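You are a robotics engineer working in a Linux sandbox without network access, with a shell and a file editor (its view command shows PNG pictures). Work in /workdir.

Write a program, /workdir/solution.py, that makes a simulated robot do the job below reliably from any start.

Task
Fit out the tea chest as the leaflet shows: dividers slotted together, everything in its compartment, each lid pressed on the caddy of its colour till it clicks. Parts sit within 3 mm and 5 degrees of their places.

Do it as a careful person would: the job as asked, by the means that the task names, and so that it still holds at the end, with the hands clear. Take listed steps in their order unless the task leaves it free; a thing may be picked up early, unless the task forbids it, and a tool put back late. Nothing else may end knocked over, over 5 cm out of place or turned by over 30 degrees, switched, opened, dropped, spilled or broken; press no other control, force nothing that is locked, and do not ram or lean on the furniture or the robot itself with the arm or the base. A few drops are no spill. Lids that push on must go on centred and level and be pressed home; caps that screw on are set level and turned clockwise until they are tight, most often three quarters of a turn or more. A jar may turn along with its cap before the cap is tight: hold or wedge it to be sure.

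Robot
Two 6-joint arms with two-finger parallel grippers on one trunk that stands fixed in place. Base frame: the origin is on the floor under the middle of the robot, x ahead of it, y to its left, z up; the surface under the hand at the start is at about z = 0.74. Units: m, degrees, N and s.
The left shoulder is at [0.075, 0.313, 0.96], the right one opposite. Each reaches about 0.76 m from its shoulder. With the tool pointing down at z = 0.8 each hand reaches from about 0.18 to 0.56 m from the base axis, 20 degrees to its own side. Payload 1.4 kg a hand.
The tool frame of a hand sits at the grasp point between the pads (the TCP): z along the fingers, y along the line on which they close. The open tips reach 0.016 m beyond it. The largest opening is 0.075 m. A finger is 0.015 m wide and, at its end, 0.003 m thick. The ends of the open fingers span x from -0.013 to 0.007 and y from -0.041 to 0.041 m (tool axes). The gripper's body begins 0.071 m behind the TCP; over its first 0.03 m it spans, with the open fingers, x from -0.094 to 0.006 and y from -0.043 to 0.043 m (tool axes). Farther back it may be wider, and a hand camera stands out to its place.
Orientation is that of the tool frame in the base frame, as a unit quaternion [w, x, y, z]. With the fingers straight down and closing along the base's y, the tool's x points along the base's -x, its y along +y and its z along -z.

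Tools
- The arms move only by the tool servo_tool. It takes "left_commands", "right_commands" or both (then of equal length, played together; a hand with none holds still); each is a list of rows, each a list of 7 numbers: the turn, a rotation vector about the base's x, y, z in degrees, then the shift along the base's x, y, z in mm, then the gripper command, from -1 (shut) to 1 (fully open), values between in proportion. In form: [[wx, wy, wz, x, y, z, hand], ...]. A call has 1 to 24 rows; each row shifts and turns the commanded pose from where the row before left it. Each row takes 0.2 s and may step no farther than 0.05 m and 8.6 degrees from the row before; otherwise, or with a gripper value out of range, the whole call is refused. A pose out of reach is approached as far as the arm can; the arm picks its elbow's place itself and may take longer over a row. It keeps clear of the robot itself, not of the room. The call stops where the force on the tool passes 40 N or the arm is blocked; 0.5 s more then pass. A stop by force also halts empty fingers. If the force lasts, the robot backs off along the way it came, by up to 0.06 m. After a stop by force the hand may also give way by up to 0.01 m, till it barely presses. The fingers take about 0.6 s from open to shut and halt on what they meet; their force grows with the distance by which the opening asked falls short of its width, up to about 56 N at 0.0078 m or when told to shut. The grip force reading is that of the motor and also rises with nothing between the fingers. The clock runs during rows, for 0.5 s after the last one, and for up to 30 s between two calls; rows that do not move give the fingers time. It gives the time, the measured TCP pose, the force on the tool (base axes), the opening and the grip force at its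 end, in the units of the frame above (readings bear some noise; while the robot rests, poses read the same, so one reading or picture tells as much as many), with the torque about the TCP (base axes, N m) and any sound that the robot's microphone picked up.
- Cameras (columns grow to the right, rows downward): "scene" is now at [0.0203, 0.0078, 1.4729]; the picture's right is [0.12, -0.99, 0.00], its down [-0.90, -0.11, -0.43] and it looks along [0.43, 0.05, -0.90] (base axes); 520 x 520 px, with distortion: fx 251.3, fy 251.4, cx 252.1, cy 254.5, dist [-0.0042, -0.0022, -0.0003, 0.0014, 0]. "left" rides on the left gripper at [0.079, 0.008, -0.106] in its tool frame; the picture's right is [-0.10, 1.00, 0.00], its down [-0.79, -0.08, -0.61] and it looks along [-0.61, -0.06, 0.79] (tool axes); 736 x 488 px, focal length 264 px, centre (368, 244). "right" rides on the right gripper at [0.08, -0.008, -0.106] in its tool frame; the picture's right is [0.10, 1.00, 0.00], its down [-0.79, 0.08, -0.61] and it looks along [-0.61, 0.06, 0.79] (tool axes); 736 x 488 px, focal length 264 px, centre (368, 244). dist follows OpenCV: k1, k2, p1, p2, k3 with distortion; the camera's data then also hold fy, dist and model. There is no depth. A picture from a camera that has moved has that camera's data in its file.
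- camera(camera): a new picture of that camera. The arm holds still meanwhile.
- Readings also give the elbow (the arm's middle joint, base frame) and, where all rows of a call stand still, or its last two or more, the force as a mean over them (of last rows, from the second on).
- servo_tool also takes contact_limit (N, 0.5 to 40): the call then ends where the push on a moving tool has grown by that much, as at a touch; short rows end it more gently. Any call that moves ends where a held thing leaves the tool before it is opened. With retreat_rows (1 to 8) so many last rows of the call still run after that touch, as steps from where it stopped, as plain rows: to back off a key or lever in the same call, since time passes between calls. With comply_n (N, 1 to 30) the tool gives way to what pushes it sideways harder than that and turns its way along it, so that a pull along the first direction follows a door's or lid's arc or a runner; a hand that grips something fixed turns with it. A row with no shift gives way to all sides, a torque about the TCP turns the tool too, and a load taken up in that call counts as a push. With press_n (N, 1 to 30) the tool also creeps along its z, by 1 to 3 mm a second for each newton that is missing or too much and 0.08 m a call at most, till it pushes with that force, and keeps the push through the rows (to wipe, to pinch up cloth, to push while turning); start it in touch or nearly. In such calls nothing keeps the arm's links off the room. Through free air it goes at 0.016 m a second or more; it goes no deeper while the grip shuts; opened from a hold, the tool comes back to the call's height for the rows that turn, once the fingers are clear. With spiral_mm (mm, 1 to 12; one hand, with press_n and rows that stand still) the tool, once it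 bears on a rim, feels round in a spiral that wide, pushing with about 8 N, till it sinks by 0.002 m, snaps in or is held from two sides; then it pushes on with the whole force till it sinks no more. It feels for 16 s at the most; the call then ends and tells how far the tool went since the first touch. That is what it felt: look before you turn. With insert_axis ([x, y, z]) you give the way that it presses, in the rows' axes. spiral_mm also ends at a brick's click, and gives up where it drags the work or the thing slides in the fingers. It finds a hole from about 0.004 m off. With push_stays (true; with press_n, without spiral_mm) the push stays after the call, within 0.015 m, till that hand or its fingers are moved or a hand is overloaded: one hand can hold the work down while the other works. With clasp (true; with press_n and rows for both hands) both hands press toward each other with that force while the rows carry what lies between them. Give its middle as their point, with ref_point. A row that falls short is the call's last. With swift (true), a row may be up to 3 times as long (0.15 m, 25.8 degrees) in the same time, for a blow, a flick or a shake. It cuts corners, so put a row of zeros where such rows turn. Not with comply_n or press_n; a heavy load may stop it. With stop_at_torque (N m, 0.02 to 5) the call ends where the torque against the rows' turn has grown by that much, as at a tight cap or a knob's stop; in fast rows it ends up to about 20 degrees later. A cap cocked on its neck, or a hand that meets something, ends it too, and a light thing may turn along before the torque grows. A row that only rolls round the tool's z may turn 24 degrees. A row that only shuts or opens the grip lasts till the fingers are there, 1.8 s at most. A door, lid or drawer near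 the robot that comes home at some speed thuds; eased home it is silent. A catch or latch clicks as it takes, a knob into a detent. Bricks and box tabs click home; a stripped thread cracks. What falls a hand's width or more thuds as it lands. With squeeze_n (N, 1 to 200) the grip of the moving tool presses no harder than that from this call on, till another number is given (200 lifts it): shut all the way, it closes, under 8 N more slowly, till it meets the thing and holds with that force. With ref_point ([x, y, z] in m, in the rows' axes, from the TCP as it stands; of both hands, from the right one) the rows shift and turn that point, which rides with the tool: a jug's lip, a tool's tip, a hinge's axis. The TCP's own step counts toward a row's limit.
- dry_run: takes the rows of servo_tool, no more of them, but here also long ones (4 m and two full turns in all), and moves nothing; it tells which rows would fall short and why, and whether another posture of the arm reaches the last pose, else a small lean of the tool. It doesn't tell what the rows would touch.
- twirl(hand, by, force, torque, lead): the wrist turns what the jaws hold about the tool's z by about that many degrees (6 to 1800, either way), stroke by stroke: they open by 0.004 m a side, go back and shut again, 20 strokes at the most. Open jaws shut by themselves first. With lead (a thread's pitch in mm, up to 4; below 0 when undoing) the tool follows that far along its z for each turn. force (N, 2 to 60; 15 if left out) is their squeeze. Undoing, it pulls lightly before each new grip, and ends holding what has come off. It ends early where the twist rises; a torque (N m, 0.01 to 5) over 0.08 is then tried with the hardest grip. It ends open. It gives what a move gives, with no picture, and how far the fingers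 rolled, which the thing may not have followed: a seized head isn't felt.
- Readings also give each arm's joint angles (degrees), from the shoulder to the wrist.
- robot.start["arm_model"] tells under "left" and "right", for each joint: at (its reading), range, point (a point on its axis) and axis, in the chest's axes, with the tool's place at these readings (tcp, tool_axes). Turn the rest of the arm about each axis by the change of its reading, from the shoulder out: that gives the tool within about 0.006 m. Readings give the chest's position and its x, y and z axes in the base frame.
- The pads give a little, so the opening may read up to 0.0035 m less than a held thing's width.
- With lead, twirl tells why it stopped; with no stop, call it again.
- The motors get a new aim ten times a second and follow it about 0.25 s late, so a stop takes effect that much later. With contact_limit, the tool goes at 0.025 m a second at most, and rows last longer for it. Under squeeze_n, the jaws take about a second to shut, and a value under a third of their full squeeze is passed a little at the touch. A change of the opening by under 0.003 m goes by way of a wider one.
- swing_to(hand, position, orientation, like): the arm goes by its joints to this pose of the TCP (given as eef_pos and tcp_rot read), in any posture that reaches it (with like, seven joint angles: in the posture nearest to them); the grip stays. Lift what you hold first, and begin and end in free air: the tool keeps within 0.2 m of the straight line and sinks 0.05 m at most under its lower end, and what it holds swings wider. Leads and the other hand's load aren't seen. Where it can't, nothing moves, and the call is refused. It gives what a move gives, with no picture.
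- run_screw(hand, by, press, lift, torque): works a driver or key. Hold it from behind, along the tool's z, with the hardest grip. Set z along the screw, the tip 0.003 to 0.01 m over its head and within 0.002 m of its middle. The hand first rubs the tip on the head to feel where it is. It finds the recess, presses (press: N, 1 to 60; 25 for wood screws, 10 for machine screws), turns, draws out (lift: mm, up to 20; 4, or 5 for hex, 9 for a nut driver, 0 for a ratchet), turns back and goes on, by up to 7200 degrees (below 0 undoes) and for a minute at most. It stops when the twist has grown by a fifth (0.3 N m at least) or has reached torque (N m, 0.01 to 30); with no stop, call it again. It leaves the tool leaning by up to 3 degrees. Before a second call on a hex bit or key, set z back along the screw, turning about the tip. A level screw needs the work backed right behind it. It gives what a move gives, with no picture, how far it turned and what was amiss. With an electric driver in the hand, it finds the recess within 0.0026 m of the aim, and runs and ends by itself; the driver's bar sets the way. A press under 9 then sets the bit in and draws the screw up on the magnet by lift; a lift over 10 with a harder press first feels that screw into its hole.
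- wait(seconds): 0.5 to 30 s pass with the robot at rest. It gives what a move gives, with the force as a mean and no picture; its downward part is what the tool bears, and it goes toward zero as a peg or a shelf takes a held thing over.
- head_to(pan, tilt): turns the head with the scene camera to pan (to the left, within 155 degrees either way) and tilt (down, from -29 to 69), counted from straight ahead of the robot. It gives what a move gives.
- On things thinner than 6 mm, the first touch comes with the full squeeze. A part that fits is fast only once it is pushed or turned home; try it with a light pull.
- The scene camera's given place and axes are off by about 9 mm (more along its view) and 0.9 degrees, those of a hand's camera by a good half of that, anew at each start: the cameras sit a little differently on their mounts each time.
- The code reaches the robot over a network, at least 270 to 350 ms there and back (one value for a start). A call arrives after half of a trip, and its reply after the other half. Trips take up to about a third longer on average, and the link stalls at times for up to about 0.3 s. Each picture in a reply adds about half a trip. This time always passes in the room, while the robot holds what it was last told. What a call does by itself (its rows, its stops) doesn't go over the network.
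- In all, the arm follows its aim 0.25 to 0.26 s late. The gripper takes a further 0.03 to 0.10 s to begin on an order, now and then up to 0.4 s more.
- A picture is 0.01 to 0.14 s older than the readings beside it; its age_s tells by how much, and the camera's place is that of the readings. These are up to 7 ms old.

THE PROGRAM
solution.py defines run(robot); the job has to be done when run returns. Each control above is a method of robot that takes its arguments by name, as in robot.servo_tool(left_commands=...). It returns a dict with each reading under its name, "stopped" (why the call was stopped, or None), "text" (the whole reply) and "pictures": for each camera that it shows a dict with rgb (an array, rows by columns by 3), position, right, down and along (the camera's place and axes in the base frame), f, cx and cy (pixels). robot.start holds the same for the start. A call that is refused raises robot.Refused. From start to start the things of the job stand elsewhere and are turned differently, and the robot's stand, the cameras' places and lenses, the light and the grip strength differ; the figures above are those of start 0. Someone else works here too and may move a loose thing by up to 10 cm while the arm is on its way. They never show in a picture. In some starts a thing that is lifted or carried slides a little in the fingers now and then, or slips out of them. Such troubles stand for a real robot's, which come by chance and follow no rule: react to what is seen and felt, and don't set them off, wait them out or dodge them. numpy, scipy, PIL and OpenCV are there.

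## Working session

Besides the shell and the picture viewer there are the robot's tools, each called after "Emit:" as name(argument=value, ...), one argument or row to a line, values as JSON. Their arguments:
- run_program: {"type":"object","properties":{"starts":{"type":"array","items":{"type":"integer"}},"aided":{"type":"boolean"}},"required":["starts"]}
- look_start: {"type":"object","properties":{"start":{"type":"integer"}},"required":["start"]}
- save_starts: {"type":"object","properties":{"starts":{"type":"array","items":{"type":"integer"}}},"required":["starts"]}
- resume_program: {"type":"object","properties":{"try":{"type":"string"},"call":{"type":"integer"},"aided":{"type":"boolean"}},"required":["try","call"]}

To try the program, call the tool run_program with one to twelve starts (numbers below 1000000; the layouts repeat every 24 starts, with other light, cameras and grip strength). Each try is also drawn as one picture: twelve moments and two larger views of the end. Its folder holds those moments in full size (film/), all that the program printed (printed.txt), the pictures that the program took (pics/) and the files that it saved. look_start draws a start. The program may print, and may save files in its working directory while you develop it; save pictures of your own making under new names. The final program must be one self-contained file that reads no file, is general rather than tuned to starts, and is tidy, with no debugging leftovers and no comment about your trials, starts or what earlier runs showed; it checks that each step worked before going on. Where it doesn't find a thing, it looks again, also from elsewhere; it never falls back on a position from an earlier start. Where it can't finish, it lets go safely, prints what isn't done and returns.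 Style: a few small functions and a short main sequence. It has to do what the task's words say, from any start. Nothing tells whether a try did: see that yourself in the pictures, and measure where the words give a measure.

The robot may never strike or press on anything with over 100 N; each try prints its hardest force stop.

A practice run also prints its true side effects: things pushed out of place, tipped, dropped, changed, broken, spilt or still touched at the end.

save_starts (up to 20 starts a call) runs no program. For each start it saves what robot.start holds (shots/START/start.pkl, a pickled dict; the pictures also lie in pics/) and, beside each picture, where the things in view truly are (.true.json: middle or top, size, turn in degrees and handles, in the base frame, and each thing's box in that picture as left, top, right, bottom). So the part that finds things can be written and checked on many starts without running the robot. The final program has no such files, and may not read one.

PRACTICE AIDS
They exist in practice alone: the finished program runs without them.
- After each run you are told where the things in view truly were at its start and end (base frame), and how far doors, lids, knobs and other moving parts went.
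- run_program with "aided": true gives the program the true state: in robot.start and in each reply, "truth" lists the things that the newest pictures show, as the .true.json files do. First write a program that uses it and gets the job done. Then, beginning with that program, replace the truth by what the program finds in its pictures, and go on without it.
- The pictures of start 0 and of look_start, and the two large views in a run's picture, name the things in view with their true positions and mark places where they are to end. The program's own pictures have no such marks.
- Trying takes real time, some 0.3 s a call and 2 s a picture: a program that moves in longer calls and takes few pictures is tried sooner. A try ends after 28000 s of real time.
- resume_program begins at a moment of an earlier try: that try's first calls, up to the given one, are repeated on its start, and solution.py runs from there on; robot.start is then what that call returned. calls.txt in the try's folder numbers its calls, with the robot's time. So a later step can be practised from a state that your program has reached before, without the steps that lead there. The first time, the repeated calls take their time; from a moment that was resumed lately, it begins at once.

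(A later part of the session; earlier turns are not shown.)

Emit:
run_program(
  starts=[239,196,187,188,176,183,170,181,184,202],
)

```text
start 239: the program ran to its end; ended at 1216 s after 760 calls; force stops 0; side effects: none; picture: runs/038_start239/film.png
truly, at the start (base frame, m): long divider middle [0.488, 0.146, 0.767], turned 0.0 degrees; short divider middle [0.408, 0.188, 0.767], turned 0.0 degrees; short divider middle [0.408, 0.238, 0.767], turned 0.0 degrees; short divider middle [0.408, 0.288, 0.767], turned 0.0 degrees; short divider middle [0.408, 0.338, 0.767], turned 0.0 degrees; green tea caddy middle [0.395, -0.522, 0.775], turned 129.0 degrees; yellow tea caddy middle [0.496, -0.487, 0.778], turned 46.0 degrees; red tea caddy middle [0.6, -0.467, 0.778], turned -90.0 degrees; blue tea caddy middle [0.316, -0.487, 0.775], turned 98.0 degrees; purple tea caddy middle [0.586, -0.574, 0.77], turned 152.0 degrees; honey jar middle [0.634, 0.35, 0.777], turned 45.0 degrees; creamer jar middle [0.495, 0.452, 0.769], turned -52.0 degrees; pink sugar carton middle [0.626, 0.239, 0.777], turned -52.0 degrees; creamer jar middle [0.517, 0.355, 0.777], turned 99.0 degrees; green caddy lid middle [0.759, -0.405, 0.748], turned -5.0 degrees; yellow caddy lid middle [0.364, -0.136, 0.748], turned -45.0 degrees
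truly, at the end (base frame, m): long divider middle [0.515, -0.065, 0.767], turned -90.0 degrees; short divider middle [0.516, -0.149, 0.767], turned 0.0 degrees; short divider middle [0.516, 0.019, 0.767], turned 0.0 degrees; short divider middle [0.515, -0.037, 0.767], turned 0.0 degrees; short divider middle [0.516, -0.094, 0.767], turned 0.0 degrees; green tea caddy middle [0.542, 0.046, 0.778], turned -131.0 degrees; yellow tea caddy middle [0.544, -0.011, 0.778], turned 98.0 degrees; red tea caddy middle [0.544, -0.067, 0.778], turned -33.0 degrees; blue tea caddy middle [0.544, -0.122, 0.778], turned -96.0 degrees; purple tea caddy middle [0.543, -0.177, 0.778], turned -138.0 degrees; honey jar middle [0.488, -0.177, 0.777], turned -21.0 degrees; creamer jar middle [0.488, -0.01, 0.777], turned -107.0 degrees; pink sugar carton middle [0.488, -0.066, 0.777], turned -90.0 degrees; creamer jar middle [0.487, -0.122, 0.777], turned 104.0 degrees; honey jar middle [0.488, 0.047, 0.777], turned 9.0 degrees; green caddy lid middle [0.542, 0.046, 0.806], turned 49.0 degrees

start 196: the program ran to its end; ended at 1218 s after 767 calls; force stops 0; side effects: none; picture: runs/038_start196/film.png
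truly, at the start (base frame, m): long divider middle [0.488, 0.146, 0.767], turned 0.0 degrees; short divider middle [0.408, 0.188, 0.767], turned 0.0 degrees; short divider middle [0.408, 0.238, 0.767], turned 0.0 degrees; short divider middle [0.408, 0.288, 0.767], turned 0.0 degrees; short divider middle [0.408, 0.338, 0.767], turned 0.0 degrees; green tea caddy middle [0.691, -0.224, 0.77], turned 119.0 degrees; yellow tea caddy middle [0.454, -0.443, 0.778], turned -63.0 degrees; red tea caddy middle [0.577, -0.522, 0.775], turned -5.0 degrees; blue tea caddy middle [0.6, -0.297, 0.778], turned -90.0 degrees; purple tea caddy middle [0.314, -0.291, 0.774], turned -30.0 degrees; honey jar middle [0.639, 0.252, 0.777], turned 25.0 degrees; creamer jar middle [0.614, 0.352, 0.777], turned -128.0 degrees; pink sugar carton middle [0.531, 0.3, 0.777], turned 116.0 degrees; creamer jar middle [0.462, 0.433, 0.769], turned -130.0 degrees; honey jar middle [0.685, 0.473, 0.769], turned -117.0 degrees; green caddy lid middle [0.778, -0.393, 0.748], turned -116.0 degrees
truly, at the end (base frame, m): long divider middle [0.515, -0.067, 0.767], turned -90.0 degrees; short divider middle [0.514, -0.151, 0.767], turned -1.0 degrees; short divider middle [0.516, 0.017, 0.767], turned 0.0 degrees; short divider middle [0.515, -0.095, 0.767], turned -1.0 degrees; short divider middle [0.515, -0.039, 0.767], turned -1.0 degrees; green tea caddy middle [0.542, 0.045, 0.778], turned 149.0 degrees; yellow tea caddy middle [0.543, -0.011, 0.778], turned 4.0 degrees; red tea caddy middle [0.543, -0.067, 0.778], turned 57.0 degrees; blue tea caddy middle [0.543, -0.123, 0.778], turned -43.0 degrees; purple tea caddy middle [0.542, -0.178, 0.778], turned -67.0 degrees; honey jar middle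 [0.486, -0.179, 0.777], turned -38.0 degrees; creamer jar middle [0.488, -0.01, 0.777], turned -174.0 degrees; pink sugar carton middle [0.486, -0.067, 0.777], turned 90.0 degrees; creamer jar middle [0.486, -0.123, 0.777], turned -156.0 degrees; honey jar middle [0.487, 0.045, 0.777], turned -165.0 degrees; green caddy lid middle [0.542, 0.045, 0.806], turned -67.0 degrees

start 187: the program ran to its end; ended at 1485 s after 939 calls; force stops 0; side effects: none; picture: runs/038_start187/film.png
truly, at the start (base frame, m): long divider middle [0.538, 0.096, 0.767], turned 0.0 degrees; short divider middle [0.458, 0.138, 0.767], turned 0.0 degrees; short divider middle [0.458, 0.188, 0.767], turned 0.0 degrees; short divider middle [0.458, 0.238, 0.767], turned 0.0 degrees; short divider middle [0.458, 0.288, 0.767], turned 0.0 degrees; green tea caddy middle [0.414, -0.577, 0.774], turned 22.0 degrees; yellow tea caddy middle [0.706, -0.607, 0.77], turned -57.0 degrees; red tea caddy middle [0.797, -0.386, 0.77], turned 7.0 degrees; blue tea caddy middle [0.52, -0.641, 0.77], turned -16.0 degrees; purple tea caddy middle [0.368, -0.46, 0.775], turned 79.0 degrees; honey jar middle [0.671, 0.285, 0.777], turned 96.0 degrees; creamer jar middle [0.732, 0.183, 0.769], turned -160.0 degrees; pink sugar carton middle [0.568, 0.201, 0.777], turned -20.0 degrees; creamer jar middle [0.54, 0.398, 0.769], turned 168.0 degrees; honey jar middle [0.728, 0.391, 0.769], turned 114.0 degrees; green caddy lid middle [0.511, -0.54, 0.756], turned 22.0 degrees
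truly, at the end (base frame, m): long divider middle [0.564, -0.117, 0.767], turned 90.0 degrees; short divider middle [0.564, -0.202, 0.767], turned 0.0 degrees; short divider middle [0.564, -0.145, 0.767], turned 0.0 degrees; short divider middle [0.564, -0.033, 0.767], turned 0.0 degrees; short divider middle [0.564, -0.089, 0.767], turned 0.0 degrees; green tea caddy middle [0.593, -0.005, 0.778], turned 110.0 degrees; yellow tea caddy middle [0.593, -0.062, 0.778], turned -7.0 degrees; red tea caddy middle [0.592, -0.118, 0.778], turned 26.0 degrees; blue tea caddy middle [0.591, -0.174, 0.778], turned 75.0 degrees; purple tea caddy middle [0.591, -0.23, 0.778], turned -127.0 degrees; honey jar middle [0.535, -0.228, 0.777], turned 37.0 degrees; creamer jar middle [0.535, -0.061, 0.777], turned 102.0 degrees; pink sugar carton middle [0.536, -0.117, 0.777], turned -90.0 degrees; creamer jar middle [0.537, -0.174, 0.777], turned 88.0 degrees; honey jar middle [0.536, -0.005, 0.777], turned 65.0 degrees; green caddy lid middle [0.593, -0.005, 0.806], turned 91.0 degrees
Setback: something holds the right hand up.
Setback: the blue lid has not clicked.

start 188: the program ran to its end; ended at 1623 s after 960 calls; force stops 0; side effects: none; picture: runs/038_start188/film.png
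truly, at the start (base frame, m): long divider middle [0.538, 0.196, 0.767], turned 0.0 degrees; short divider middle [0.458, 0.238, 0.767], turned 0.0 degrees; short divider middle [0.458, 0.288, 0.767], turned 0.0 degrees; short divider middle [0.458, 0.338, 0.767], turned 0.0 degrees; short divider middle [0.458, 0.388, 0.767], turned 0.0 degrees; green tea caddy middle [0.366, -0.355, 0.775], turned 164.0 degrees; yellow tea caddy middle [0.432, -0.453, 0.778], turned -78.0 degrees; red tea caddy middle [0.681, -0.431, 0.778], turned -150.0 degrees; blue tea caddy middle [0.76, -0.324, 0.77], turned -70.0 degrees; purple tea caddy middle [0.578, -0.289, 0.778], turned -90.0 degrees; honey jar middle [0.581, 0.274, 0.777], turned 89.0 degrees; creamer jar middle [0.772, 0.296, 0.769], turned -65.0 degrees; pink sugar carton middle [0.454, 0.483, 0.769], turned 4.0 degrees; creamer jar middle [0.63, 0.499, 0.769], turned -64.0 degrees; honey jar middle [0.732, 0.438, 0.769], turned -4.0 degrees; green caddy lid middle [0.567, -0.394, 0.756], turned -98.0 degrees
truly, at the end (base frame, m): long divider middle [0.564, -0.021, 0.767], turned -90.0 degrees; short divider middle [0.565, 0.063, 0.767], turned 0.0 degrees; short divider middle [0.564, -0.049, 0.767], turned 0.0 degrees; short divider middle [0.564, -0.104, 0.767], turned 0.0 degrees; short divider middle [0.564, 0.007, 0.767], turned -1.0 degrees; green tea caddy middle [0.592, 0.091, 0.778], turned -61.0 degrees; yellow tea caddy middle [0.592, 0.034, 0.778], turned -29.0 degrees; red tea caddy middle [0.593, -0.02, 0.778], turned 168.0 degrees; blue tea caddy middle [0.782, -0.316, 0.77], turned -41.0 degrees; purple tea caddy middle [0.591, -0.135, 0.778], turned -73.0 degrees; honey jar middle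 [0.537, -0.133, 0.777], turned 49.0 degrees; creamer jar middle [0.538, 0.035, 0.777], turned -142.0 degrees; pink sugar carton middle [0.536, -0.021, 0.777], turned 0.0 degrees; creamer jar middle [0.537, -0.077, 0.777], turned -129.0 degrees; honey jar middle [0.786, 0.263, 0.761], turned -149.0 degrees; green caddy lid middle [0.592, 0.091, 0.806], turned -47.0 degrees
Setback: something holds the right hand up.
Setback: something holds the right hand up.
Setback: the blue caddy was missed.
Setback: something holds the right hand up.
Setback: no blue caddy is within reach.
Setback: something holds the right hand up.
Setback: no blue caddy is within reach.
Setback: no blue caddy is within reach.
Setback: no blue caddy is within reach.
Setback: no blue caddy is within reach.
Setback: no blue caddy is within reach.
Setback: no blue caddy is within reach.
Setback: no blue caddy is within reach.
Setback: no blue caddy is within reach.
Setback: no blue caddy is within reach.
Setback: no blue caddy is within reach.
Setback: the amber jar has slipped out.
Setback: no amber jar is within reach.
Setback: no amber jar is within reach.
Not done: the blue caddy at y = -56 mm.
Not done: the blue lid at y = -56 mm.
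Not done: the amber jar at y = 112 mm.

start 176: the program ran to its end; ended at 1312 s after 835 calls; force stops 0; side effects: none; picture: runs/038_start176/film.png
truly, at the start (base frame, m): long divider middle [0.488, 0.096, 0.767], turned 0.0 degrees; short divider middle [0.408, 0.138, 0.767], turned 0.0 degrees; short divider middle [0.408, 0.188, 0.767], turned 0.0 degrees; short divider middle [0.408, 0.238, 0.767], turned 0.0 degrees; short divider middle [0.408, 0.288, 0.767], turned 0.0 degrees; green tea caddy middle [0.505, -0.491, 0.778], turned 92.0 degrees; yellow tea caddy middle [0.804, -0.436, 0.77], turned 28.0 degrees; red tea caddy middle [0.468, -0.602, 0.77], turned -23.0 degrees; blue tea caddy middle [0.679, -0.513, 0.77], turned 98.0 degrees; purple tea caddy middle [0.606, -0.538, 0.778], turned 24.0 degrees; honey jar middle [0.662, -0.143, 0.769], turned -97.0 degrees; creamer jar middle [0.606, 0.364, 0.769], turned 170.0 degrees; pink sugar carton middle [0.684, 0.373, 0.769], turned 150.0 degrees; creamer jar middle [0.485, 0.364, 0.769], turned -86.0 degrees; honey jar middle [0.302, 0.179, 0.769], turned -179.0 degrees; green caddy lid middle [0.59, -0.65, 0.748], turned -169.0 degrees
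truly, at the end (base frame, m): long divider middle [0.517, -0.116, 0.767], turned 90.0 degrees; short divider middle [0.517, -0.2, 0.767], turned 0.0 degrees; short divider middle [0.518, -0.143, 0.767], turned 0.0 degrees; short divider middle [0.517, -0.032, 0.767], turned 0.0 degrees; short divider middle [0.517, -0.087, 0.767], turned 0.0 degrees; green tea caddy middle [0.543, -0.004, 0.778], turned 149.0 degrees; yellow tea caddy middle [0.543, -0.059, 0.778], turned 118.0 degrees; red tea caddy middle [0.546, -0.115, 0.778], turned 56.0 degrees; blue tea caddy middle [0.546, -0.172, 0.778], turned 178.0 degrees; purple tea caddy middle [0.547, -0.229, 0.778], turned 81.0 degrees; honey jar middle [0.488, -0.004, 0.777], turned -73.0 degrees; creamer jar middle [0.489, -0.061, 0.777], turned 124.0 degrees; pink sugar carton middle [0.489, -0.115, 0.777], turned 0.0 degrees; creamer jar middle [0.489, -0.172, 0.777], turned -150.0 degrees; honey jar middle [0.488, -0.228, 0.777], turned 130.0 degrees; green caddy lid middle [0.543, -0.004, 0.806], turned -60.0 degrees
Setback: the blue caddy is not where it was.

start 183: the program ran to its end; ended at 1438 s after 904 calls; force stops 0; side effects: none; picture: runs/038_start183/film.png
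truly, at the start (base frame, m): long divider middle [0.488, 0.096, 0.767], turned 0.0 degrees; short divider middle [0.408, 0.138, 0.767], turned 0.0 degrees; short divider middle [0.408, 0.188, 0.767], turned 0.0 degrees; short divider middle [0.408, 0.238, 0.767], turned 0.0 degrees; short divider middle [0.408, 0.288, 0.767], turned 0.0 degrees; green tea caddy middle [0.6, -0.432, 0.778], turned -90.0 degrees; yellow tea caddy middle [0.521, -0.61, 0.77], turned 87.0 degrees; red tea caddy middle [0.611, -0.552, 0.778], turned 124.0 degrees; blue tea caddy middle [0.525, -0.513, 0.778], turned 121.0 degrees; purple tea caddy middle [0.775, -0.535, 0.77], turned -116.0 degrees; honey jar middle [0.718, 0.272, 0.769], turned -174.0 degrees; creamer jar middle [0.629, 0.383, 0.761], turned 178.0 degrees; pink sugar carton middle [0.455, 0.379, 0.769], turned 88.0 degrees; creamer jar middle [0.384, 0.414, 0.769], turned 176.0 degrees; honey jar middle [0.309, 0.308, 0.772], turned -2.0 degrees; green caddy lid middle [0.4, -0.573, 0.753], turned -167.0 degrees
truly, at the end (base frame, m): long divider middle [0.514, -0.118, 0.767], turned 90.0 degrees; short divider middle [0.515, -0.201, 0.767], turned 0.0 degrees; short divider middle [0.515, -0.145, 0.767], turned 0.0 degrees; short divider middle [0.515, -0.034, 0.767], turned 0.0 degrees; short divider middle [0.515, -0.09, 0.767], turned 0.0 degrees; green tea caddy middle [0.542, -0.006, 0.778], turned -46.0 degrees; yellow tea caddy middle [0.542, -0.06, 0.778], turned 166.0 degrees; red tea caddy middle [0.542, -0.116, 0.778], turned -162.0 degrees; blue tea caddy middle [0.544, -0.173, 0.778], turned -154.0 degrees; purple tea caddy middle [0.545, -0.23, 0.778], turned 4.0 degrees; honey jar middle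 [0.485, -0.005, 0.777], turned 118.0 degrees; creamer jar middle [0.488, -0.061, 0.777], turned -60.0 degrees; pink sugar carton middle [0.487, -0.117, 0.777], turned 91.0 degrees; creamer jar middle [0.489, -0.174, 0.777], turned 50.0 degrees; honey jar middle [0.488, -0.229, 0.777], turned -8.0 degrees; green caddy lid middle [0.542, -0.006, 0.806], turned -65.0 degrees

start 170: the program ran to its end; ended at 1198 s after 722 calls; force stops 0; side effects: none; picture: runs/038_start170/film.png
truly, at the start (base frame, m): long divider middle [0.488, 0.096, 0.767], turned 0.0 degrees; short divider middle [0.408, 0.138, 0.767], turned 0.0 degrees; short divider middle [0.408, 0.188, 0.767], turned 0.0 degrees; short divider middle [0.408, 0.238, 0.767], turned 0.0 degrees; short divider middle [0.408, 0.288, 0.767], turned 0.0 degrees; green tea caddy middle [0.813, -0.375, 0.77], turned 15.0 degrees; yellow tea caddy middle [0.34, -0.569, 0.776], turned 164.0 degrees; red tea caddy middle [0.596, -0.628, 0.77], turned 170.0 degrees; blue tea caddy middle [0.6, -0.347, 0.778], turned -90.0 degrees; purple tea caddy middle [0.675, -0.549, 0.77], turned -159.0 degrees; honey jar middle [0.507, 0.347, 0.769], turned -115.0 degrees; creamer jar middle [0.613, 0.313, 0.777], turned -157.0 degrees; pink sugar carton middle [0.531, 0.198, 0.777], turned 65.0 degrees; creamer jar middle [0.415, 0.415, 0.769], turned 89.0 degrees; honey jar middle [0.707, 0.327, 0.769], turned -56.0 degrees; green caddy lid middle [0.315, -0.37, 0.753], turned 169.0 degrees
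truly, at the end (base frame, m): long divider middle [0.513, -0.117, 0.767], turned 90.0 degrees; short divider middle [0.513, -0.201, 0.767], turned 0.0 degrees; short divider middle [0.514, -0.145, 0.767], turned 0.0 degrees; short divider middle [0.513, -0.033, 0.767], turned 0.0 degrees; short divider middle [0.514, -0.089, 0.767], turned 0.0 degrees; green tea caddy middle [0.54, -0.006, 0.778], turned 123.0 degrees; yellow tea caddy middle [0.541, -0.062, 0.778], turned -115.0 degrees; red tea caddy middle [0.54, -0.117, 0.778], turned -124.0 degrees; blue tea caddy middle [0.543, -0.173, 0.778], turned -47.0 degrees; purple tea caddy middle [0.541, -0.23, 0.778], turned -52.0 degrees; honey jar middle [0.485, -0.228, 0.777], turned 161.0 degrees; creamer jar middle [0.485, -0.173, 0.777], turned 159.0 degrees; pink sugar carton middle [0.485, -0.117, 0.777], turned 90.0 degrees; creamer jar middle [0.487, -0.061, 0.777], turned 39.0 degrees; honey jar middle [0.485, -0.003, 0.777], turned -100.0 degrees; green caddy lid middle [0.54, -0.006, 0.806], turned -53.0 degrees
Setback: the yellow caddy is not where it was.

start 181: the program ran to its end; ended at 1140 s after 739 calls; force stops 0; side effects: none; picture: runs/038_start181/film.png
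truly, at the start (base frame, m): long divider middle [0.488, 0.146, 0.767], turned 0.0 degrees; short divider middle [0.408, 0.188, 0.767], turned 0.0 degrees; short divider middle [0.408, 0.238, 0.767], turned 0.0 degrees; short divider middle [0.408, 0.288, 0.767], turned 0.0 degrees; short divider middle [0.408, 0.338, 0.767], turned 0.0 degrees; green tea caddy middle [0.302, -0.438, 0.77], turned -97.0 degrees; yellow tea caddy middle [0.667, -0.474, 0.774], turned 153.0 degrees; red tea caddy middle [0.532, -0.525, 0.774], turned 81.0 degrees; blue tea caddy middle [0.6, -0.297, 0.778], turned -90.0 degrees; purple tea caddy middle [0.528, -0.339, 0.778], turned -90.0 degrees; honey jar middle [0.679, 0.266, 0.769], turned -91.0 degrees; creamer jar middle [0.547, 0.464, 0.769], turned 136.0 degrees; pink sugar carton middle [0.636, 0.401, 0.773], turned -82.0 degrees; creamer jar middle [0.38, 0.442, 0.769], turned -58.0 degrees; honey jar middle [0.595, 0.31, 0.777], turned 83.0 degrees; green caddy lid middle [0.448, -0.467, 0.756], turned 180.0 degrees
truly, at the end (base frame, m): long divider middle [0.514, -0.067, 0.767], turned 90.0 degrees; short divider middle [0.514, -0.151, 0.767], turned 0.0 degrees; short divider middle [0.514, 0.016, 0.767], turned 0.0 degrees; short divider middle [0.514, -0.096, 0.767], turned 0.0 degrees; short divider middle [0.514, -0.039, 0.767], turned 0.0 degrees; green tea caddy middle [0.541, 0.044, 0.778], turned -12.0 degrees; yellow tea caddy middle [0.543, -0.013, 0.778], turned 155.0 degrees; red tea caddy middle [0.542, -0.068, 0.778], turned 159.0 degrees; blue tea caddy middle [0.542, -0.124, 0.778], turned -39.0 degrees; purple tea caddy middle [0.541, -0.18, 0.778], turned -48.0 degrees; honey jar middle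 [0.486, 0.045, 0.777], turned -124.0 degrees; creamer jar middle [0.486, -0.012, 0.777], turned 7.0 degrees; pink sugar carton middle [0.486, -0.066, 0.777], turned -90.0 degrees; creamer jar middle [0.485, -0.123, 0.777], turned -143.0 degrees; honey jar middle [0.484, -0.18, 0.777], turned 7.0 degrees; green caddy lid middle [0.541, 0.044, 0.806], turned -125.0 degrees
Setback: something holds the left hand up.

start 184: the program ran to its end; ended at 1202 s after 767 calls; force stops 0; side effects: none; picture: runs/038_start184/film.png
truly, at the start (base frame, m): long divider middle [0.488, 0.246, 0.767], turned 0.0 degrees; short divider middle [0.408, 0.288, 0.767], turned 0.0 degrees; short divider middle [0.408, 0.338, 0.767], turned 0.0 degrees; short divider middle [0.408, 0.388, 0.767], turned 0.0 degrees; short divider middle [0.408, 0.438, 0.767], turned 0.0 degrees; green tea caddy middle [0.6, -0.282, 0.778], turned -90.0 degrees; yellow tea caddy middle [0.658, -0.45, 0.77], turned -63.0 degrees; red tea caddy middle [0.552, -0.403, 0.778], turned 93.0 degrees; blue tea caddy middle [0.6, -0.197, 0.778], turned -90.0 degrees; purple tea caddy middle [0.381, -0.353, 0.778], turned 71.0 degrees; pink sugar carton middle [0.689, 0.325, 0.769], turned 30.0 degrees; creamer jar middle [0.599, 0.317, 0.777], turned 61.0 degrees; honey jar middle [0.43, 0.54, 0.769], turned 127.0 degrees; green caddy lid middle [0.467, -0.411, 0.755], turned -132.0 degrees; yellow caddy lid middle [0.363, 0.076, 0.748], turned -66.0 degrees; red caddy lid middle [0.448, -0.197, 0.756], turned 180.0 degrees
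truly, at the end (base frame, m): long divider middle [0.512, 0.032, 0.767], turned -90.0 degrees; short divider middle [0.512, -0.052, 0.767], turned 0.0 degrees; short divider middle [0.512, 0.004, 0.767], turned 0.0 degrees; short divider middle [0.512, 0.06, 0.767], turned 0.0 degrees; short divider middle [0.512, 0.117, 0.767], turned 0.0 degrees; green tea caddy middle [0.541, 0.145, 0.778], turned -32.0 degrees; yellow tea caddy middle [0.54, 0.089, 0.778], turned -2.0 degrees; red tea caddy middle [0.541, 0.032, 0.778], turned 167.0 degrees; blue tea caddy middle [0.541, -0.025, 0.778], turned -56.0 degrees; purple tea caddy middle [0.539, -0.079, 0.778], turned 124.0 degrees; honey jar middle [0.482, 0.144, 0.777], turned 59.0 degrees; creamer jar middle [0.484, 0.09, 0.777], turned -52.0 degrees; pink sugar carton middle [0.483, 0.032, 0.777], turned 0.0 degrees; creamer jar middle [0.484, -0.023, 0.777], turned 7.0 degrees; honey jar middle [0.483, -0.078, 0.777], turned 83.0 degrees; green caddy lid middle [0.541, 0.145, 0.806], turned -70.0 degrees
Setback: the purple caddy is not where it was.
Setback: the chest is not where it was.

start 202: the program ran to its end; ended at 1296 s after 773 calls; force stops 0; side effects: none; picture: runs/038_start202/film.png
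truly, at the start (base frame, m): long divider middle [0.488, 0.246, 0.767], turned 0.0 degrees; short divider middle [0.408, 0.288, 0.767], turned 0.0 degrees; short divider middle [0.408, 0.338, 0.767], turned 0.0 degrees; short divider middle [0.408, 0.388, 0.767], turned 0.0 degrees; short divider middle [0.408, 0.438, 0.767], turned 0.0 degrees; green tea caddy middle [0.78, -0.297, 0.77], turned -122.0 degrees; yellow tea caddy middle [0.528, -0.325, 0.778], turned -90.0 degrees; red tea caddy middle [0.491, -0.46, 0.77], turned 38.0 degrees; blue tea caddy middle [0.6, -0.197, 0.778], turned -90.0 degrees; purple tea caddy middle [0.654, -0.454, 0.77], turned 93.0 degrees; honey jar middle [0.681, 0.331, 0.769], turned -55.0 degrees; creamer jar middle [0.433, 0.578, 0.769], turned -134.0 degrees; pink sugar carton middle [0.736, 0.501, 0.769], turned 2.0 degrees; creamer jar middle [0.696, 0.407, 0.769], turned 175.0 degrees; honey jar middle [0.553, 0.537, 0.769], turned -30.0 degrees; green caddy lid middle [0.405, -0.373, 0.756], turned -38.0 degrees
truly, at the end (base frame, m): long divider middle [0.513, 0.033, 0.767], turned -90.0 degrees; short divider middle [0.513, -0.051, 0.767], turned 0.0 degrees; short divider middle [0.514, 0.005, 0.767], turned 0.0 degrees; short divider middle [0.513, 0.062, 0.767], turned 0.0 degrees; short divider middle [0.514, 0.117, 0.767], turned 0.0 degrees; green tea caddy middle [0.799, -0.264, 0.763], turned -36.0 degrees; yellow tea caddy middle [0.541, 0.09, 0.778], turned -46.0 degrees; red tea caddy middle [0.543, 0.035, 0.778], turned 96.0 degrees; blue tea caddy middle [0.541, -0.022, 0.778], turned -63.0 degrees; purple tea caddy middle [0.541, -0.079, 0.778], turned 154.0 degrees; honey jar middle [0.484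, 0.147, 0.777], turned -87.0 degrees; creamer jar middle [0.486, -0.022, 0.777], turned 83.0 degrees; pink sugar carton middle [0.486, 0.034, 0.777], turned 0.0 degrees; creamer jar middle [0.486, 0.089, 0.777], turned 117.0 degrees; honey jar middle [0.485, -0.078, 0.777], turned -90.0 degrees; green caddy lid middle [0.405, -0.373, 0.756], turned -38.0 degrees
Setback: the green caddy has slipped out.
Setback: no green caddy is within reach.
Setback: no green caddy is within reach.
Setback: no green caddy is within reach.
Setback: no green caddy is within reach.
Setback: no green caddy is within reach.
Setback: no green caddy is within reach.
Setback: no green caddy is within reach.
Setback: no green caddy is within reach.
Setback: no green caddy is within reach.
Setback: no green caddy is within reach.
Setback: no green caddy is within reach.
Setback: no green caddy is within reach.
Setback: no green caddy is within reach.
Setback: no green caddy is within reach.
Setback: no green caddy is within reach.
Setback: no green caddy is within reach.
Setback: no green caddy is within reach.
Not done: the green caddy at y = 112 mm.
Not done: the green lid at y = 112 mm.
```

```bash
cd /workdir && ls && wc -l src/*.py && cat src/z_main.py
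```

```text
__pycache__
cal.py
cal2.py
cal3.py
cal4.py
cal5.py
cams.pkl
crop.py
data.py
dev.py
dy.py
e1.py
e2.py
e3.py
e4.py
ed.py
ev.py
fin.py
final.py
final_034.py
fit0.py
fit2.pkl
fr.py
fr2.py
kin.py
lagdata.py
layouts.pkl
lg.sh
lib0.py
lids.pkl
m1.py
m2.py
m3.py
m_drag.py
m_end.py
m_end_tail.py
m_far.py
m_far_tail.py
m_osc.py
m_rake.py
m_swing.py
mk.sh
mk3.py
mksv.py
mock.py
mock2.py
old
op.py
osc2.py
ov.sh
path.py
pics
prof.py
q.py
rel.py
rel2.py
rl.py
rp.py
rq.py
runs
sh.py
sheet.py
shots
sl2.py
slips.py
solution.py
src
st1.py
st2.py
st3.py
start0
t1.py
t2.py
t3.py
t4.py
t5.py
t6.py
t7.py
t7all.sh
t8.py
t9.py
ta.py
tb.py
tc.py
td.py
te.py
tf.py
tg.py
th.py
ti.py
tilt.py
tj.py
tk.py
tl.py
tl2.py
tm.py
tm2.py
tn.py
tn2.py
to.py
to2.py
to3.py
tp.py
tq.py
tr.py
ts.py
ts2.py
ts3.py
ts4.py
tt.py
tu.py
tv.py
tv2.py
tw.py
tx.py
ty.py
tz.py
ua.py
ub.py
v
zdev.py
   183 src/a_geometry.py
   180 src/b_shapes.py
   319 src/c_vision.py
   295 src/d_arm.py
   152 src/e_survey.py
   176 src/f_detect.py
   168 src/g_plan.py
   263 src/h_bench.py
   238 src/i_skills.py
   141 src/z_main.py
  2115 total


# ---------------------------------------------------------------- the job

def easiest(bench, goals):
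    """The cost, the arm and the plan that bring one of the things to its goal most easily."""
    plans = [Plan(bench, thing, goal) for thing, goal in goals.items()]
    options = [(plan.taking(arm)[0], arm, plan) for plan in plans for arm in bench.arms]
    LOG('PLAN', [(str(plan.thing), arm.name, round(float(cost), 1)) for cost, arm, plan in options])
    return min(options, key=lambda option: option[0], default=(np.inf, None, None))


def helpers(bench, thing, cost):
    """Things to move first if one is hard to get at, with their goals: rakes for a far lid, then neighbours."""
    loose = bench.loose_parts(thing)
    arm = min(bench.arms, key=lambda arm: norm(shoulder(arm.side) - place_of(thing.pose)))
    if thing.kind == "lid" and cost > RISKY_COST and norm((shoulder(arm.side) - place_of(thing.pose))[:2]) > FAR_OFF:
        yield {part: rake_start(bench, arm, part, thing) for part in loose if part.kind in ("jar", "caddy")}
    gaps = {part: distances(place_of(part.middle()), thing.solids()) for part in loose if "divider" not in part.kind}
    for part in sorted(gaps, key=gaps.get):
        if np.isinf(cost) and gaps[part] < 140:
            yield {part: bench.seat_for(part)}


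def choose(bench, slot):
    """The arm and the plan for the slot's part, or for a helper if that is hard to get at."""
    parts = [slot.part] if slot.filled() else [part for part in bench.parts if slot.suits(part) and not part.stowed]
    patience = 5 if all(part.pose is None for part in parts) else 2
    for part in bench.parts:
        if part.pose is None and part.searches < (patience if part in parts else 1):
            bench.search(part)
    parts = [part for part in parts if part.pose is not None]
    direct = easiest(bench, {part: bench.seat_for(part, slot) for part in parts})
    detours = helpers(bench, parts[0], direct[0]) if parts and not slot.filled() else []
    for cost, arm, plan in itertools.chain((easiest(bench, goals) for goals in detours), [direct]):
        if np.isfinite(cost):
            return arm, plan
    slot.blocked = not parts or parts[0].searches > 1 or slot.filled()
    if not slot.blocked:
        parts[0].pose = None
    raise Setback(f"no {slot.colour} {slot.kind} is within reach")


def stow(bench, arm, slot, pose):
    """Brings the arm's load from above into its slot."""
    placing = Placing(bench, arm, slot, pose)
    view = placing.approach()
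    if "divider" in slot.kind:
        return placing.slot_in()
    placing.press_on(view) if slot.kind == "lid" else placing.lower_in()
    placing.set_down()


def amend(bench, arm, slot):
    """Centres a part that stands in its compartment, and that the arm has gripped there."""
    placing = Placing(bench, arm, slot, arm.load[0].pose)
    slot.tolerance += .1
    bench.measure_standing(arm)
    placing.set_down()


def advance(bench, slot):
    """Brings the slot's part one step on: nearer, to a stop on the table, into the chest, or to rights."""
    for arm in bench.arms:
        arm.rise()
    if bench.chest_lost:
        bench.search_chest()
    arm, amending = next((arm for arm in bench.arms if arm.load), None), slot.filled()
    arm, plan = (arm, Plan(bench, arm.load[0], bench.seat_for(arm.load[0], slot))) if arm else choose(bench, slot)
    bench.other(arm).park()
    if not arm.load:
        take(bench, arm, plan)
    if amending:
        return amend(bench, arm, slot)
    raking = not bench.over_chest(place_of(plan.poses[0]))
    pose, final = plan.destination(arm, arm.goes_left > 0 and (raking or slot.suits(plan.thing)))
    LOG('destination', final, untwist(pose), 'tilt', 180 - lean_of(arm.holding(pose)), 'margin', arm.joints_for(arm.holding(pose))[1])
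    arm.goes_left -= 1
    if not final:
        put_down(bench, arm, pose)
    elif raking:
        rake_in(arm, pose, bench.part("lid", slot.colour))
    else:
        stow(bench, arm, slot, pose)


def fill(bench, slot):
    """Works on a slot till its part sits well, or it is time to give up. Tells whether it does."""
    slot.blocked = False
    for arm in bench.arms:
        arm.tried = []
    for _ in range(min(10, slot.steps_left)):
        slot.steps_left -= 1
        attempt(advance, bench, slot)
        if slot.done(bench.chest) or slot.blocked or not bench.ready(slot):
            break
    LOG('DONE' if slot.done(bench.chest) else 'FAILED', slot, 26 - slot.steps_left, slot.filled() and slot.miss(bench.chest))
    return slot.done(bench.chest)


def withdraw(bench):
    """Puts down what a hand still holds, and takes the hands away."""
    for arm in sorted(bench.arms, key=lambda arm: arm.load is not None):
        if arm.load:
            pose, _ = Plan(bench, arm.load[0], bench.seat_for(arm.load[0])).destination(arm, False)
            put_down(bench, arm, pose)
        arm.rise()
        arm.park()


def fill_all(bench):
    """Fills the slots in the leaflet's order. One that fails has its turn again after the next success."""
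    failed = []
    while waiting := [slot for slot in bench.slots
                      if slot not in failed and bench.ready(slot) and not slot.done(bench.chest)]:
        failed = [] if fill(bench, waiting[0]) else failed + waiting[:1]
        if failed and not persist(withdraw, bench):
            return


def fit_out(bench):
    """Fills the slots, looks the whole over, and mends what is amiss."""
    for _ in range(5):
        fill_all(bench)
        if persist(withdraw, bench):
            persist(bench.review)
        for slot in bench.slots:
            slot.tolerance = max(slot.tolerance, 2.3)
        if all(slot.done(bench.chest) or slot.blocked or not (slot.steps_left and bench.ready(slot))
               for slot in bench.slots):
            return


def run(robot):
    bench = Bench(robot)
    if persist(bench.get_to_know):
        fit_out(bench)
    persist(withdraw, bench)
    for slot in bench.slots:
        if not slot.done(bench.chest):
            print(f"Not done: the {slot}.")
```

```bash
cd /workdir && cat src/i_skills.py
```

```text
# ---------------------------------------------------------------- taking and placing

def looking_down(tool):
    """The pose, tilted forward so little that the hand's camera sees what is under the fingers."""
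    return tool @ turn(Y, max(0, np.degrees(np.arctan2(-tool[Z, X], -tool[Z, Z])) - 48))


def take(bench, arm, plan):
    """Looks at the thing from above and from close by, and grips it."""
    thing = plan.thing
    arm.set_grip(FULL_OPENING)
    arm.travel(arm.lookout(looking_down(plan.taking(arm)[2])))
    bench.sight(arm, thing, 8, 4)
    cost, way, grasp = plan.taking(arm)
    LOG('take', thing, arm.name, cost, 'tilt', 180 - lean_of(grasp), 180 - lean_of(way), 'at', untwist(thing.pose))
    if np.isinf(cost):
        raise Setback(f"the {arm.name} hand cannot get at the {thing}")
    thing.pose = grasp @ inv(way)
    arm.tried.append(grasp)
    width = thing.size[pinched_axis(thing.pose, grasp)]
    opening = width + bench.gap_at(thing.pose)
    tips = apply(grasp, finger_sections(opening)[:, 0].reshape(-1, 3))[:, Z].min()
    above = shift(z=2 * thing.middle()[Z, 3] - thing.bottom(thing.pose) + 9 - tips)
    arm.set_grip(opening)
    if norm(step_between(arm.tool, grasp) * [.5, .5, 0, 1, 1, 1]) > 15:
        arm.travel(above @ grasp)
    else:
        arm.slide(above @ grasp)
    bench.sight(arm, thing, 3, 2)
    grasp = thing.pose @ way
    arm.settle(above @ grasp, bench.gap_at(thing.pose) / 7, 5)
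    arm.slide(grasp, 8)
    arm.settle(grasp, 1.5, 3)
    if norm(place_of(grasp) - place_of(arm.tool)) > 6:
        raise Setback(f"the fingers do not get round the {thing}")
    persist(arm.grip_now, 0)
    LOG('gripped', thing, arm.opening, step_between(grasp, arm.tool))
    if not width * .93 - 1.8 < arm.opening < width + 2.5:
        arm.grip_now(opening)
        raise thing.lose("was missed")
    thing.stowed, thing.taken_at = False, thing.pose
    arm.grasp, arm.goes_left = arm.tool, 4 if "divider" in thing.kind else 2
    arm.load = thing, twist(untwist(inv(arm.tool) @ grasp) * IN_PLANE) @ inv(way)


def let_go(bench, arm, stowed=False):
    """Opens the fingers as far as there is room, and draws the hand up."""
    thing, arm.load = arm.load[0], None
    thing.stowed = stowed
    arm.grip_now(thing.size[pinched_axis(thing.pose, arm.tool)] + bench.gap_at(thing.pose))
    arm.rise()


def put_down(bench, arm, pose):
    """Puts the load on the table. If that fails, the place stays marked as doubtful."""
    thing = arm.load[0]
    bench.doubtful.append(place_of(pose))
    for _ in range(3):
        arm.travel(arm.holding(shift(z=25) @ pose))
        arm.settle(arm.holding(shift(z=23) @ pose), .6 if "divider" in thing.kind else 3)
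        arm.lean(arm.holding(shift(z=-2.5) @ pose), 5)
        if thing.bottom(thing.pose) < thing.bottom(pose) + 6:
            break
    bench.doubtful.pop()
    let_go(bench, arm)
    thing.pose = shift(*(place_of(thing.pose) - place_of(pose))[:2]) @ pose


def rake_in(arm, start, lid):
    """Sweeps the load round the far side of a lid, which draws the lid nearer."""
    push = unit((place_of(lid.pose) - place_of(start)) * [1, 1, 0])
    arm.travel(arm.holding(shift(z=22) @ start))
    arm.settle(arm.holding(shift(z=20) @ start), 2)
    arm.slide(arm.holding(start), 8)
    arm.settle(arm.holding(start), 2, 3)
    lid.pose = shift(*38 * push) @ lid.pose
    arm.slide(arm.holding(shift(*48 * push - 8 * arm.inward(lid.pose)) @ start), 5)


class Placing:
    """An arm bringing its load to its seat in the chest."""

    def __init__(self, bench, arm, slot, pose):
        """Of the turns that the load may have in its place, the seat has that of the pose."""
        self.bench, self.arm, self.slot = bench, arm, slot
        bench.assign(slot, arm.load[0])
        heading = heading_of(inv(bench.chest.pose @ slot.place) @ pose)
        self.heading = heading if slot.part.round else 90 * round(heading / 90)

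    @property
    def thing(self):
        return self.slot.part

    @property
    def seat(self):
        return self.bench.chest.pose @ self.slot.place @ turn(Z, self.heading)

    def at(self, offset):
        """The tool pose at which the load is off its seat by the offset."""
        return self.arm.holding(self.seat @ offset)

    def over(self, height):
        return self.at(shift(z=height))

    def offset(self):
        return inv(self.seat) @ self.thing.pose

    def heights(self):
        """How high both ends of the load's foot are over the seat."""
        return apply(self.offset(), np.outer((-.5, .5), (self.thing.size[X], 0, 0)))[:, Z]

    def approach(self):
        """Carries the load over its seat, and looks at both. Gives the picture."""
        self.arm.travel(self.arm.lookout(self.over(0)))
        view = self.bench.measure(self.arm)
        lowest = self.over(RELEASE_HEIGHT * self.thing.tall)
        if np.isinf(tool_costs(self.bench, self.arm, self.thing, self.seat, lowest[None], 1)[0]):
            raise Setback(f"the {self.thing} has shifted in the fingers")
        return view

    def watcher(self):
        """Brings the other hand's camera to where it sees the load from the side, and the chest."""
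        watcher, holder = self.bench.other(self.arm), hand_solids(self.arm.tool, self.arm.opening)
        points = np.vstack([self.thing.corners(), self.bench.chest.corners()])
        tools = vantages(watcher, self.bench.chest)
        eyes = place_of(tools @ watcher.mount)
        rays = apply(inv(self.thing.middle(self.seat @ shift(z=DEPTH))), eyes)
        room = distances(apply(tools, hand_points(FULL_OPENING)[::2]), holder + self.thing.solids()).min(1)
        merits = 400 * in_sight(watcher, tools, points).mean(1) + 250 * np.minimum(abs(unit(rays)[:, Y]), .7)
        merits -= norm(rays) + 1e3 * (room < 60) + 100 * watcher.staleness(tools)
        for joints in (self.arm.joints, self.arm.joints_for(self.over(0))[0]):
            merits -= 200 * ramp(arm_gap(watcher.side, watcher.joints_for(tools)[0], joints), ARM_GAP + 5, ARM_GAP - 30)
        best = np.argsort(-merits)[:40]
        watcher.tried.append(tools[max(best, key=lambda k: merits[k] - 400 * hidden(eyes[k], points, holder).mean())])
        watcher.set_grip(FULL_OPENING)
        watcher.travel(watcher.tried[-1])
        return watcher

    def enter(self, watcher):
        """Lines a divider up over its grooves and dips it, aiming a little aside if it is caught."""
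        outward = unit(apply(inv(self.seat), shoulder(self.arm.side))[:2] * -1)
        aim = first = outward * [-.8, 0]
        for _ in range(8):
            self.arm.slide(self.at(shift(*aim, DEPTH + 8)), 8)
            self.bench.measure(self.arm, watcher)
            LOG('hover', untwist(self.offset()), self.heights() - DEPTH)
            self.arm.settle(self.at(shift(*aim, DEPTH + 6)), .5, 9)
            LOG('aimed', untwist(inv(shift(*aim)) @ self.offset()), aim[0], aim[1], aim[1])
            self.arm.lean(self.at(shift(*aim, DEPTH - 14)), 7)
            self.bench.measure(self.arm, watcher)
            LOG('entered', untwist(self.offset()), self.heights() - DEPTH)
            if self.heights().max() < DEPTH - 6:
                return
            aim = np.clip(aim - .3 * self.offset()[:2, 3].clip(-2, 2), first - 1.2, first + 1.2)
        raise Setback(f"the {self.thing} does not find its grooves")

    def slot_in(self):
        """Enters a divider in its grooves, pushes it home, and looks at it once it is let go."""
        bench, arm, watcher = self.bench, self.arm, self.watcher()
        self.enter(watcher)
        for _ in range(3):
            arm.lean(self.over(-3), 3)
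            bench.measure(arm, watcher)
            LOG('down', untwist(self.offset()), self.heights())
            if not 3 < self.heights().max() < DEPTH - 6:
                break
        if self.heights().max() > 6:
            raise Setback(f"the {self.thing} does not go down")
        let_go(bench, arm)
        view = bench.look_at_chest(watcher)
        fit = Fit(view, self.thing.edges, self.seat, self.thing.middle(self.seat), (.5, .1, 3, .1, 2, .1),
                  bench.screens(view, self.thing))
        SHOW(view, fit, 'seated')
        self.thing.pose = fit.pose
        LOG('seated', untwist(self.offset()), self.heights(), fit.quality, fit.shown)
        if not fit.found():
            raise self.thing.lose("is not in its grooves")
        if self.heights().max() > 2.5:
            raise Setback(f"the {self.thing} has not gone home")
        self.thing.pose, self.thing.stowed = self.seat, True

    def lower_in(self):
        """Lowers a caddy, a jar or the carton into its compartment."""
        self.arm.slide(self.over(DEPTH + 7))
        self.bench.measure(self.arm)
        self.arm.settle(self.over(DEPTH + 4))
        self.arm.lean(self.over(DEPTH - 20), 4)
        if self.heights().mean() > DEPTH - 11:
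            raise Setback(f"the {self.thing} has caught on an edge")

    def press_on(self, view):
        """Sets a lid on its caddy, and presses it till it clicks."""
        bench, arm, caddy = self.bench, self.arm, self.bench.part("caddy", self.thing.colour)

        def on_caddy(height):
            return self.at(shift(*place_of(inv(self.seat) @ caddy.pose)[:2], height))

        bench.check(view, caddy)
        arm.slide(on_caddy(18))
        bench.measure(arm)
        arm.settle(on_caddy(14), .5)
        TRUTH('over', bench, self.thing)
        arm.clicked = False
        with contextlib.suppress(Setback):
            arm.lean(on_caddy(1), 2)
            LOG('on caddy', untwist(self.offset()))
            TRUTH('on', bench, self.thing)
            for force in (6, 12, 17, 22):
                on_rim = force > 6 and self.heights().mean() > 4.5
                if not (arm.clicked or on_rim):
                    arm.press(force)
                    LOG('pressed', untwist(self.offset()))
        if not (arm.clicked and arm.load):
            raise Setback(f"the {self.thing} has not clicked")
        bench.join(self.slot, arm)
        arm.press(2)
        bench.measure_standing(arm)

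    def set_down(self):
        """Centres the load just over its seat, lets it go, and looks where it has come to rest."""
        bench, arm, aim = self.bench, self.arm, self.arm.allowances[self.thing.kind]
        arm.slide(self.at(shift(*aim, RELEASE_HEIGHT + 1)), 8)
        if self.heights().mean() < 18:
            with contextlib.suppress(Setback):
                bench.look_at_chest(arm)
                arm.settle(self.at(shift(*aim, RELEASE_HEIGHT)), .5)
        LOG('release', arm.load and untwist(self.offset()), aim)
        if not arm.load or self.heights().mean() > 8:
            raise Setback(f"the {self.thing} has not come down to its seat")
        let_go(bench, arm, stowed=True)
        released = self.offset()[:2, 3]
        self.thing.pose = self.seat @ shift(*released)
        if bench.check(bench.look_at_chest(arm), self.thing):
            arm.allowances[self.thing.kind] = np.clip(aim + .25 * (released - self.offset()[:2, 3] - aim), -2, 2)
        else:
            bench.review()
```

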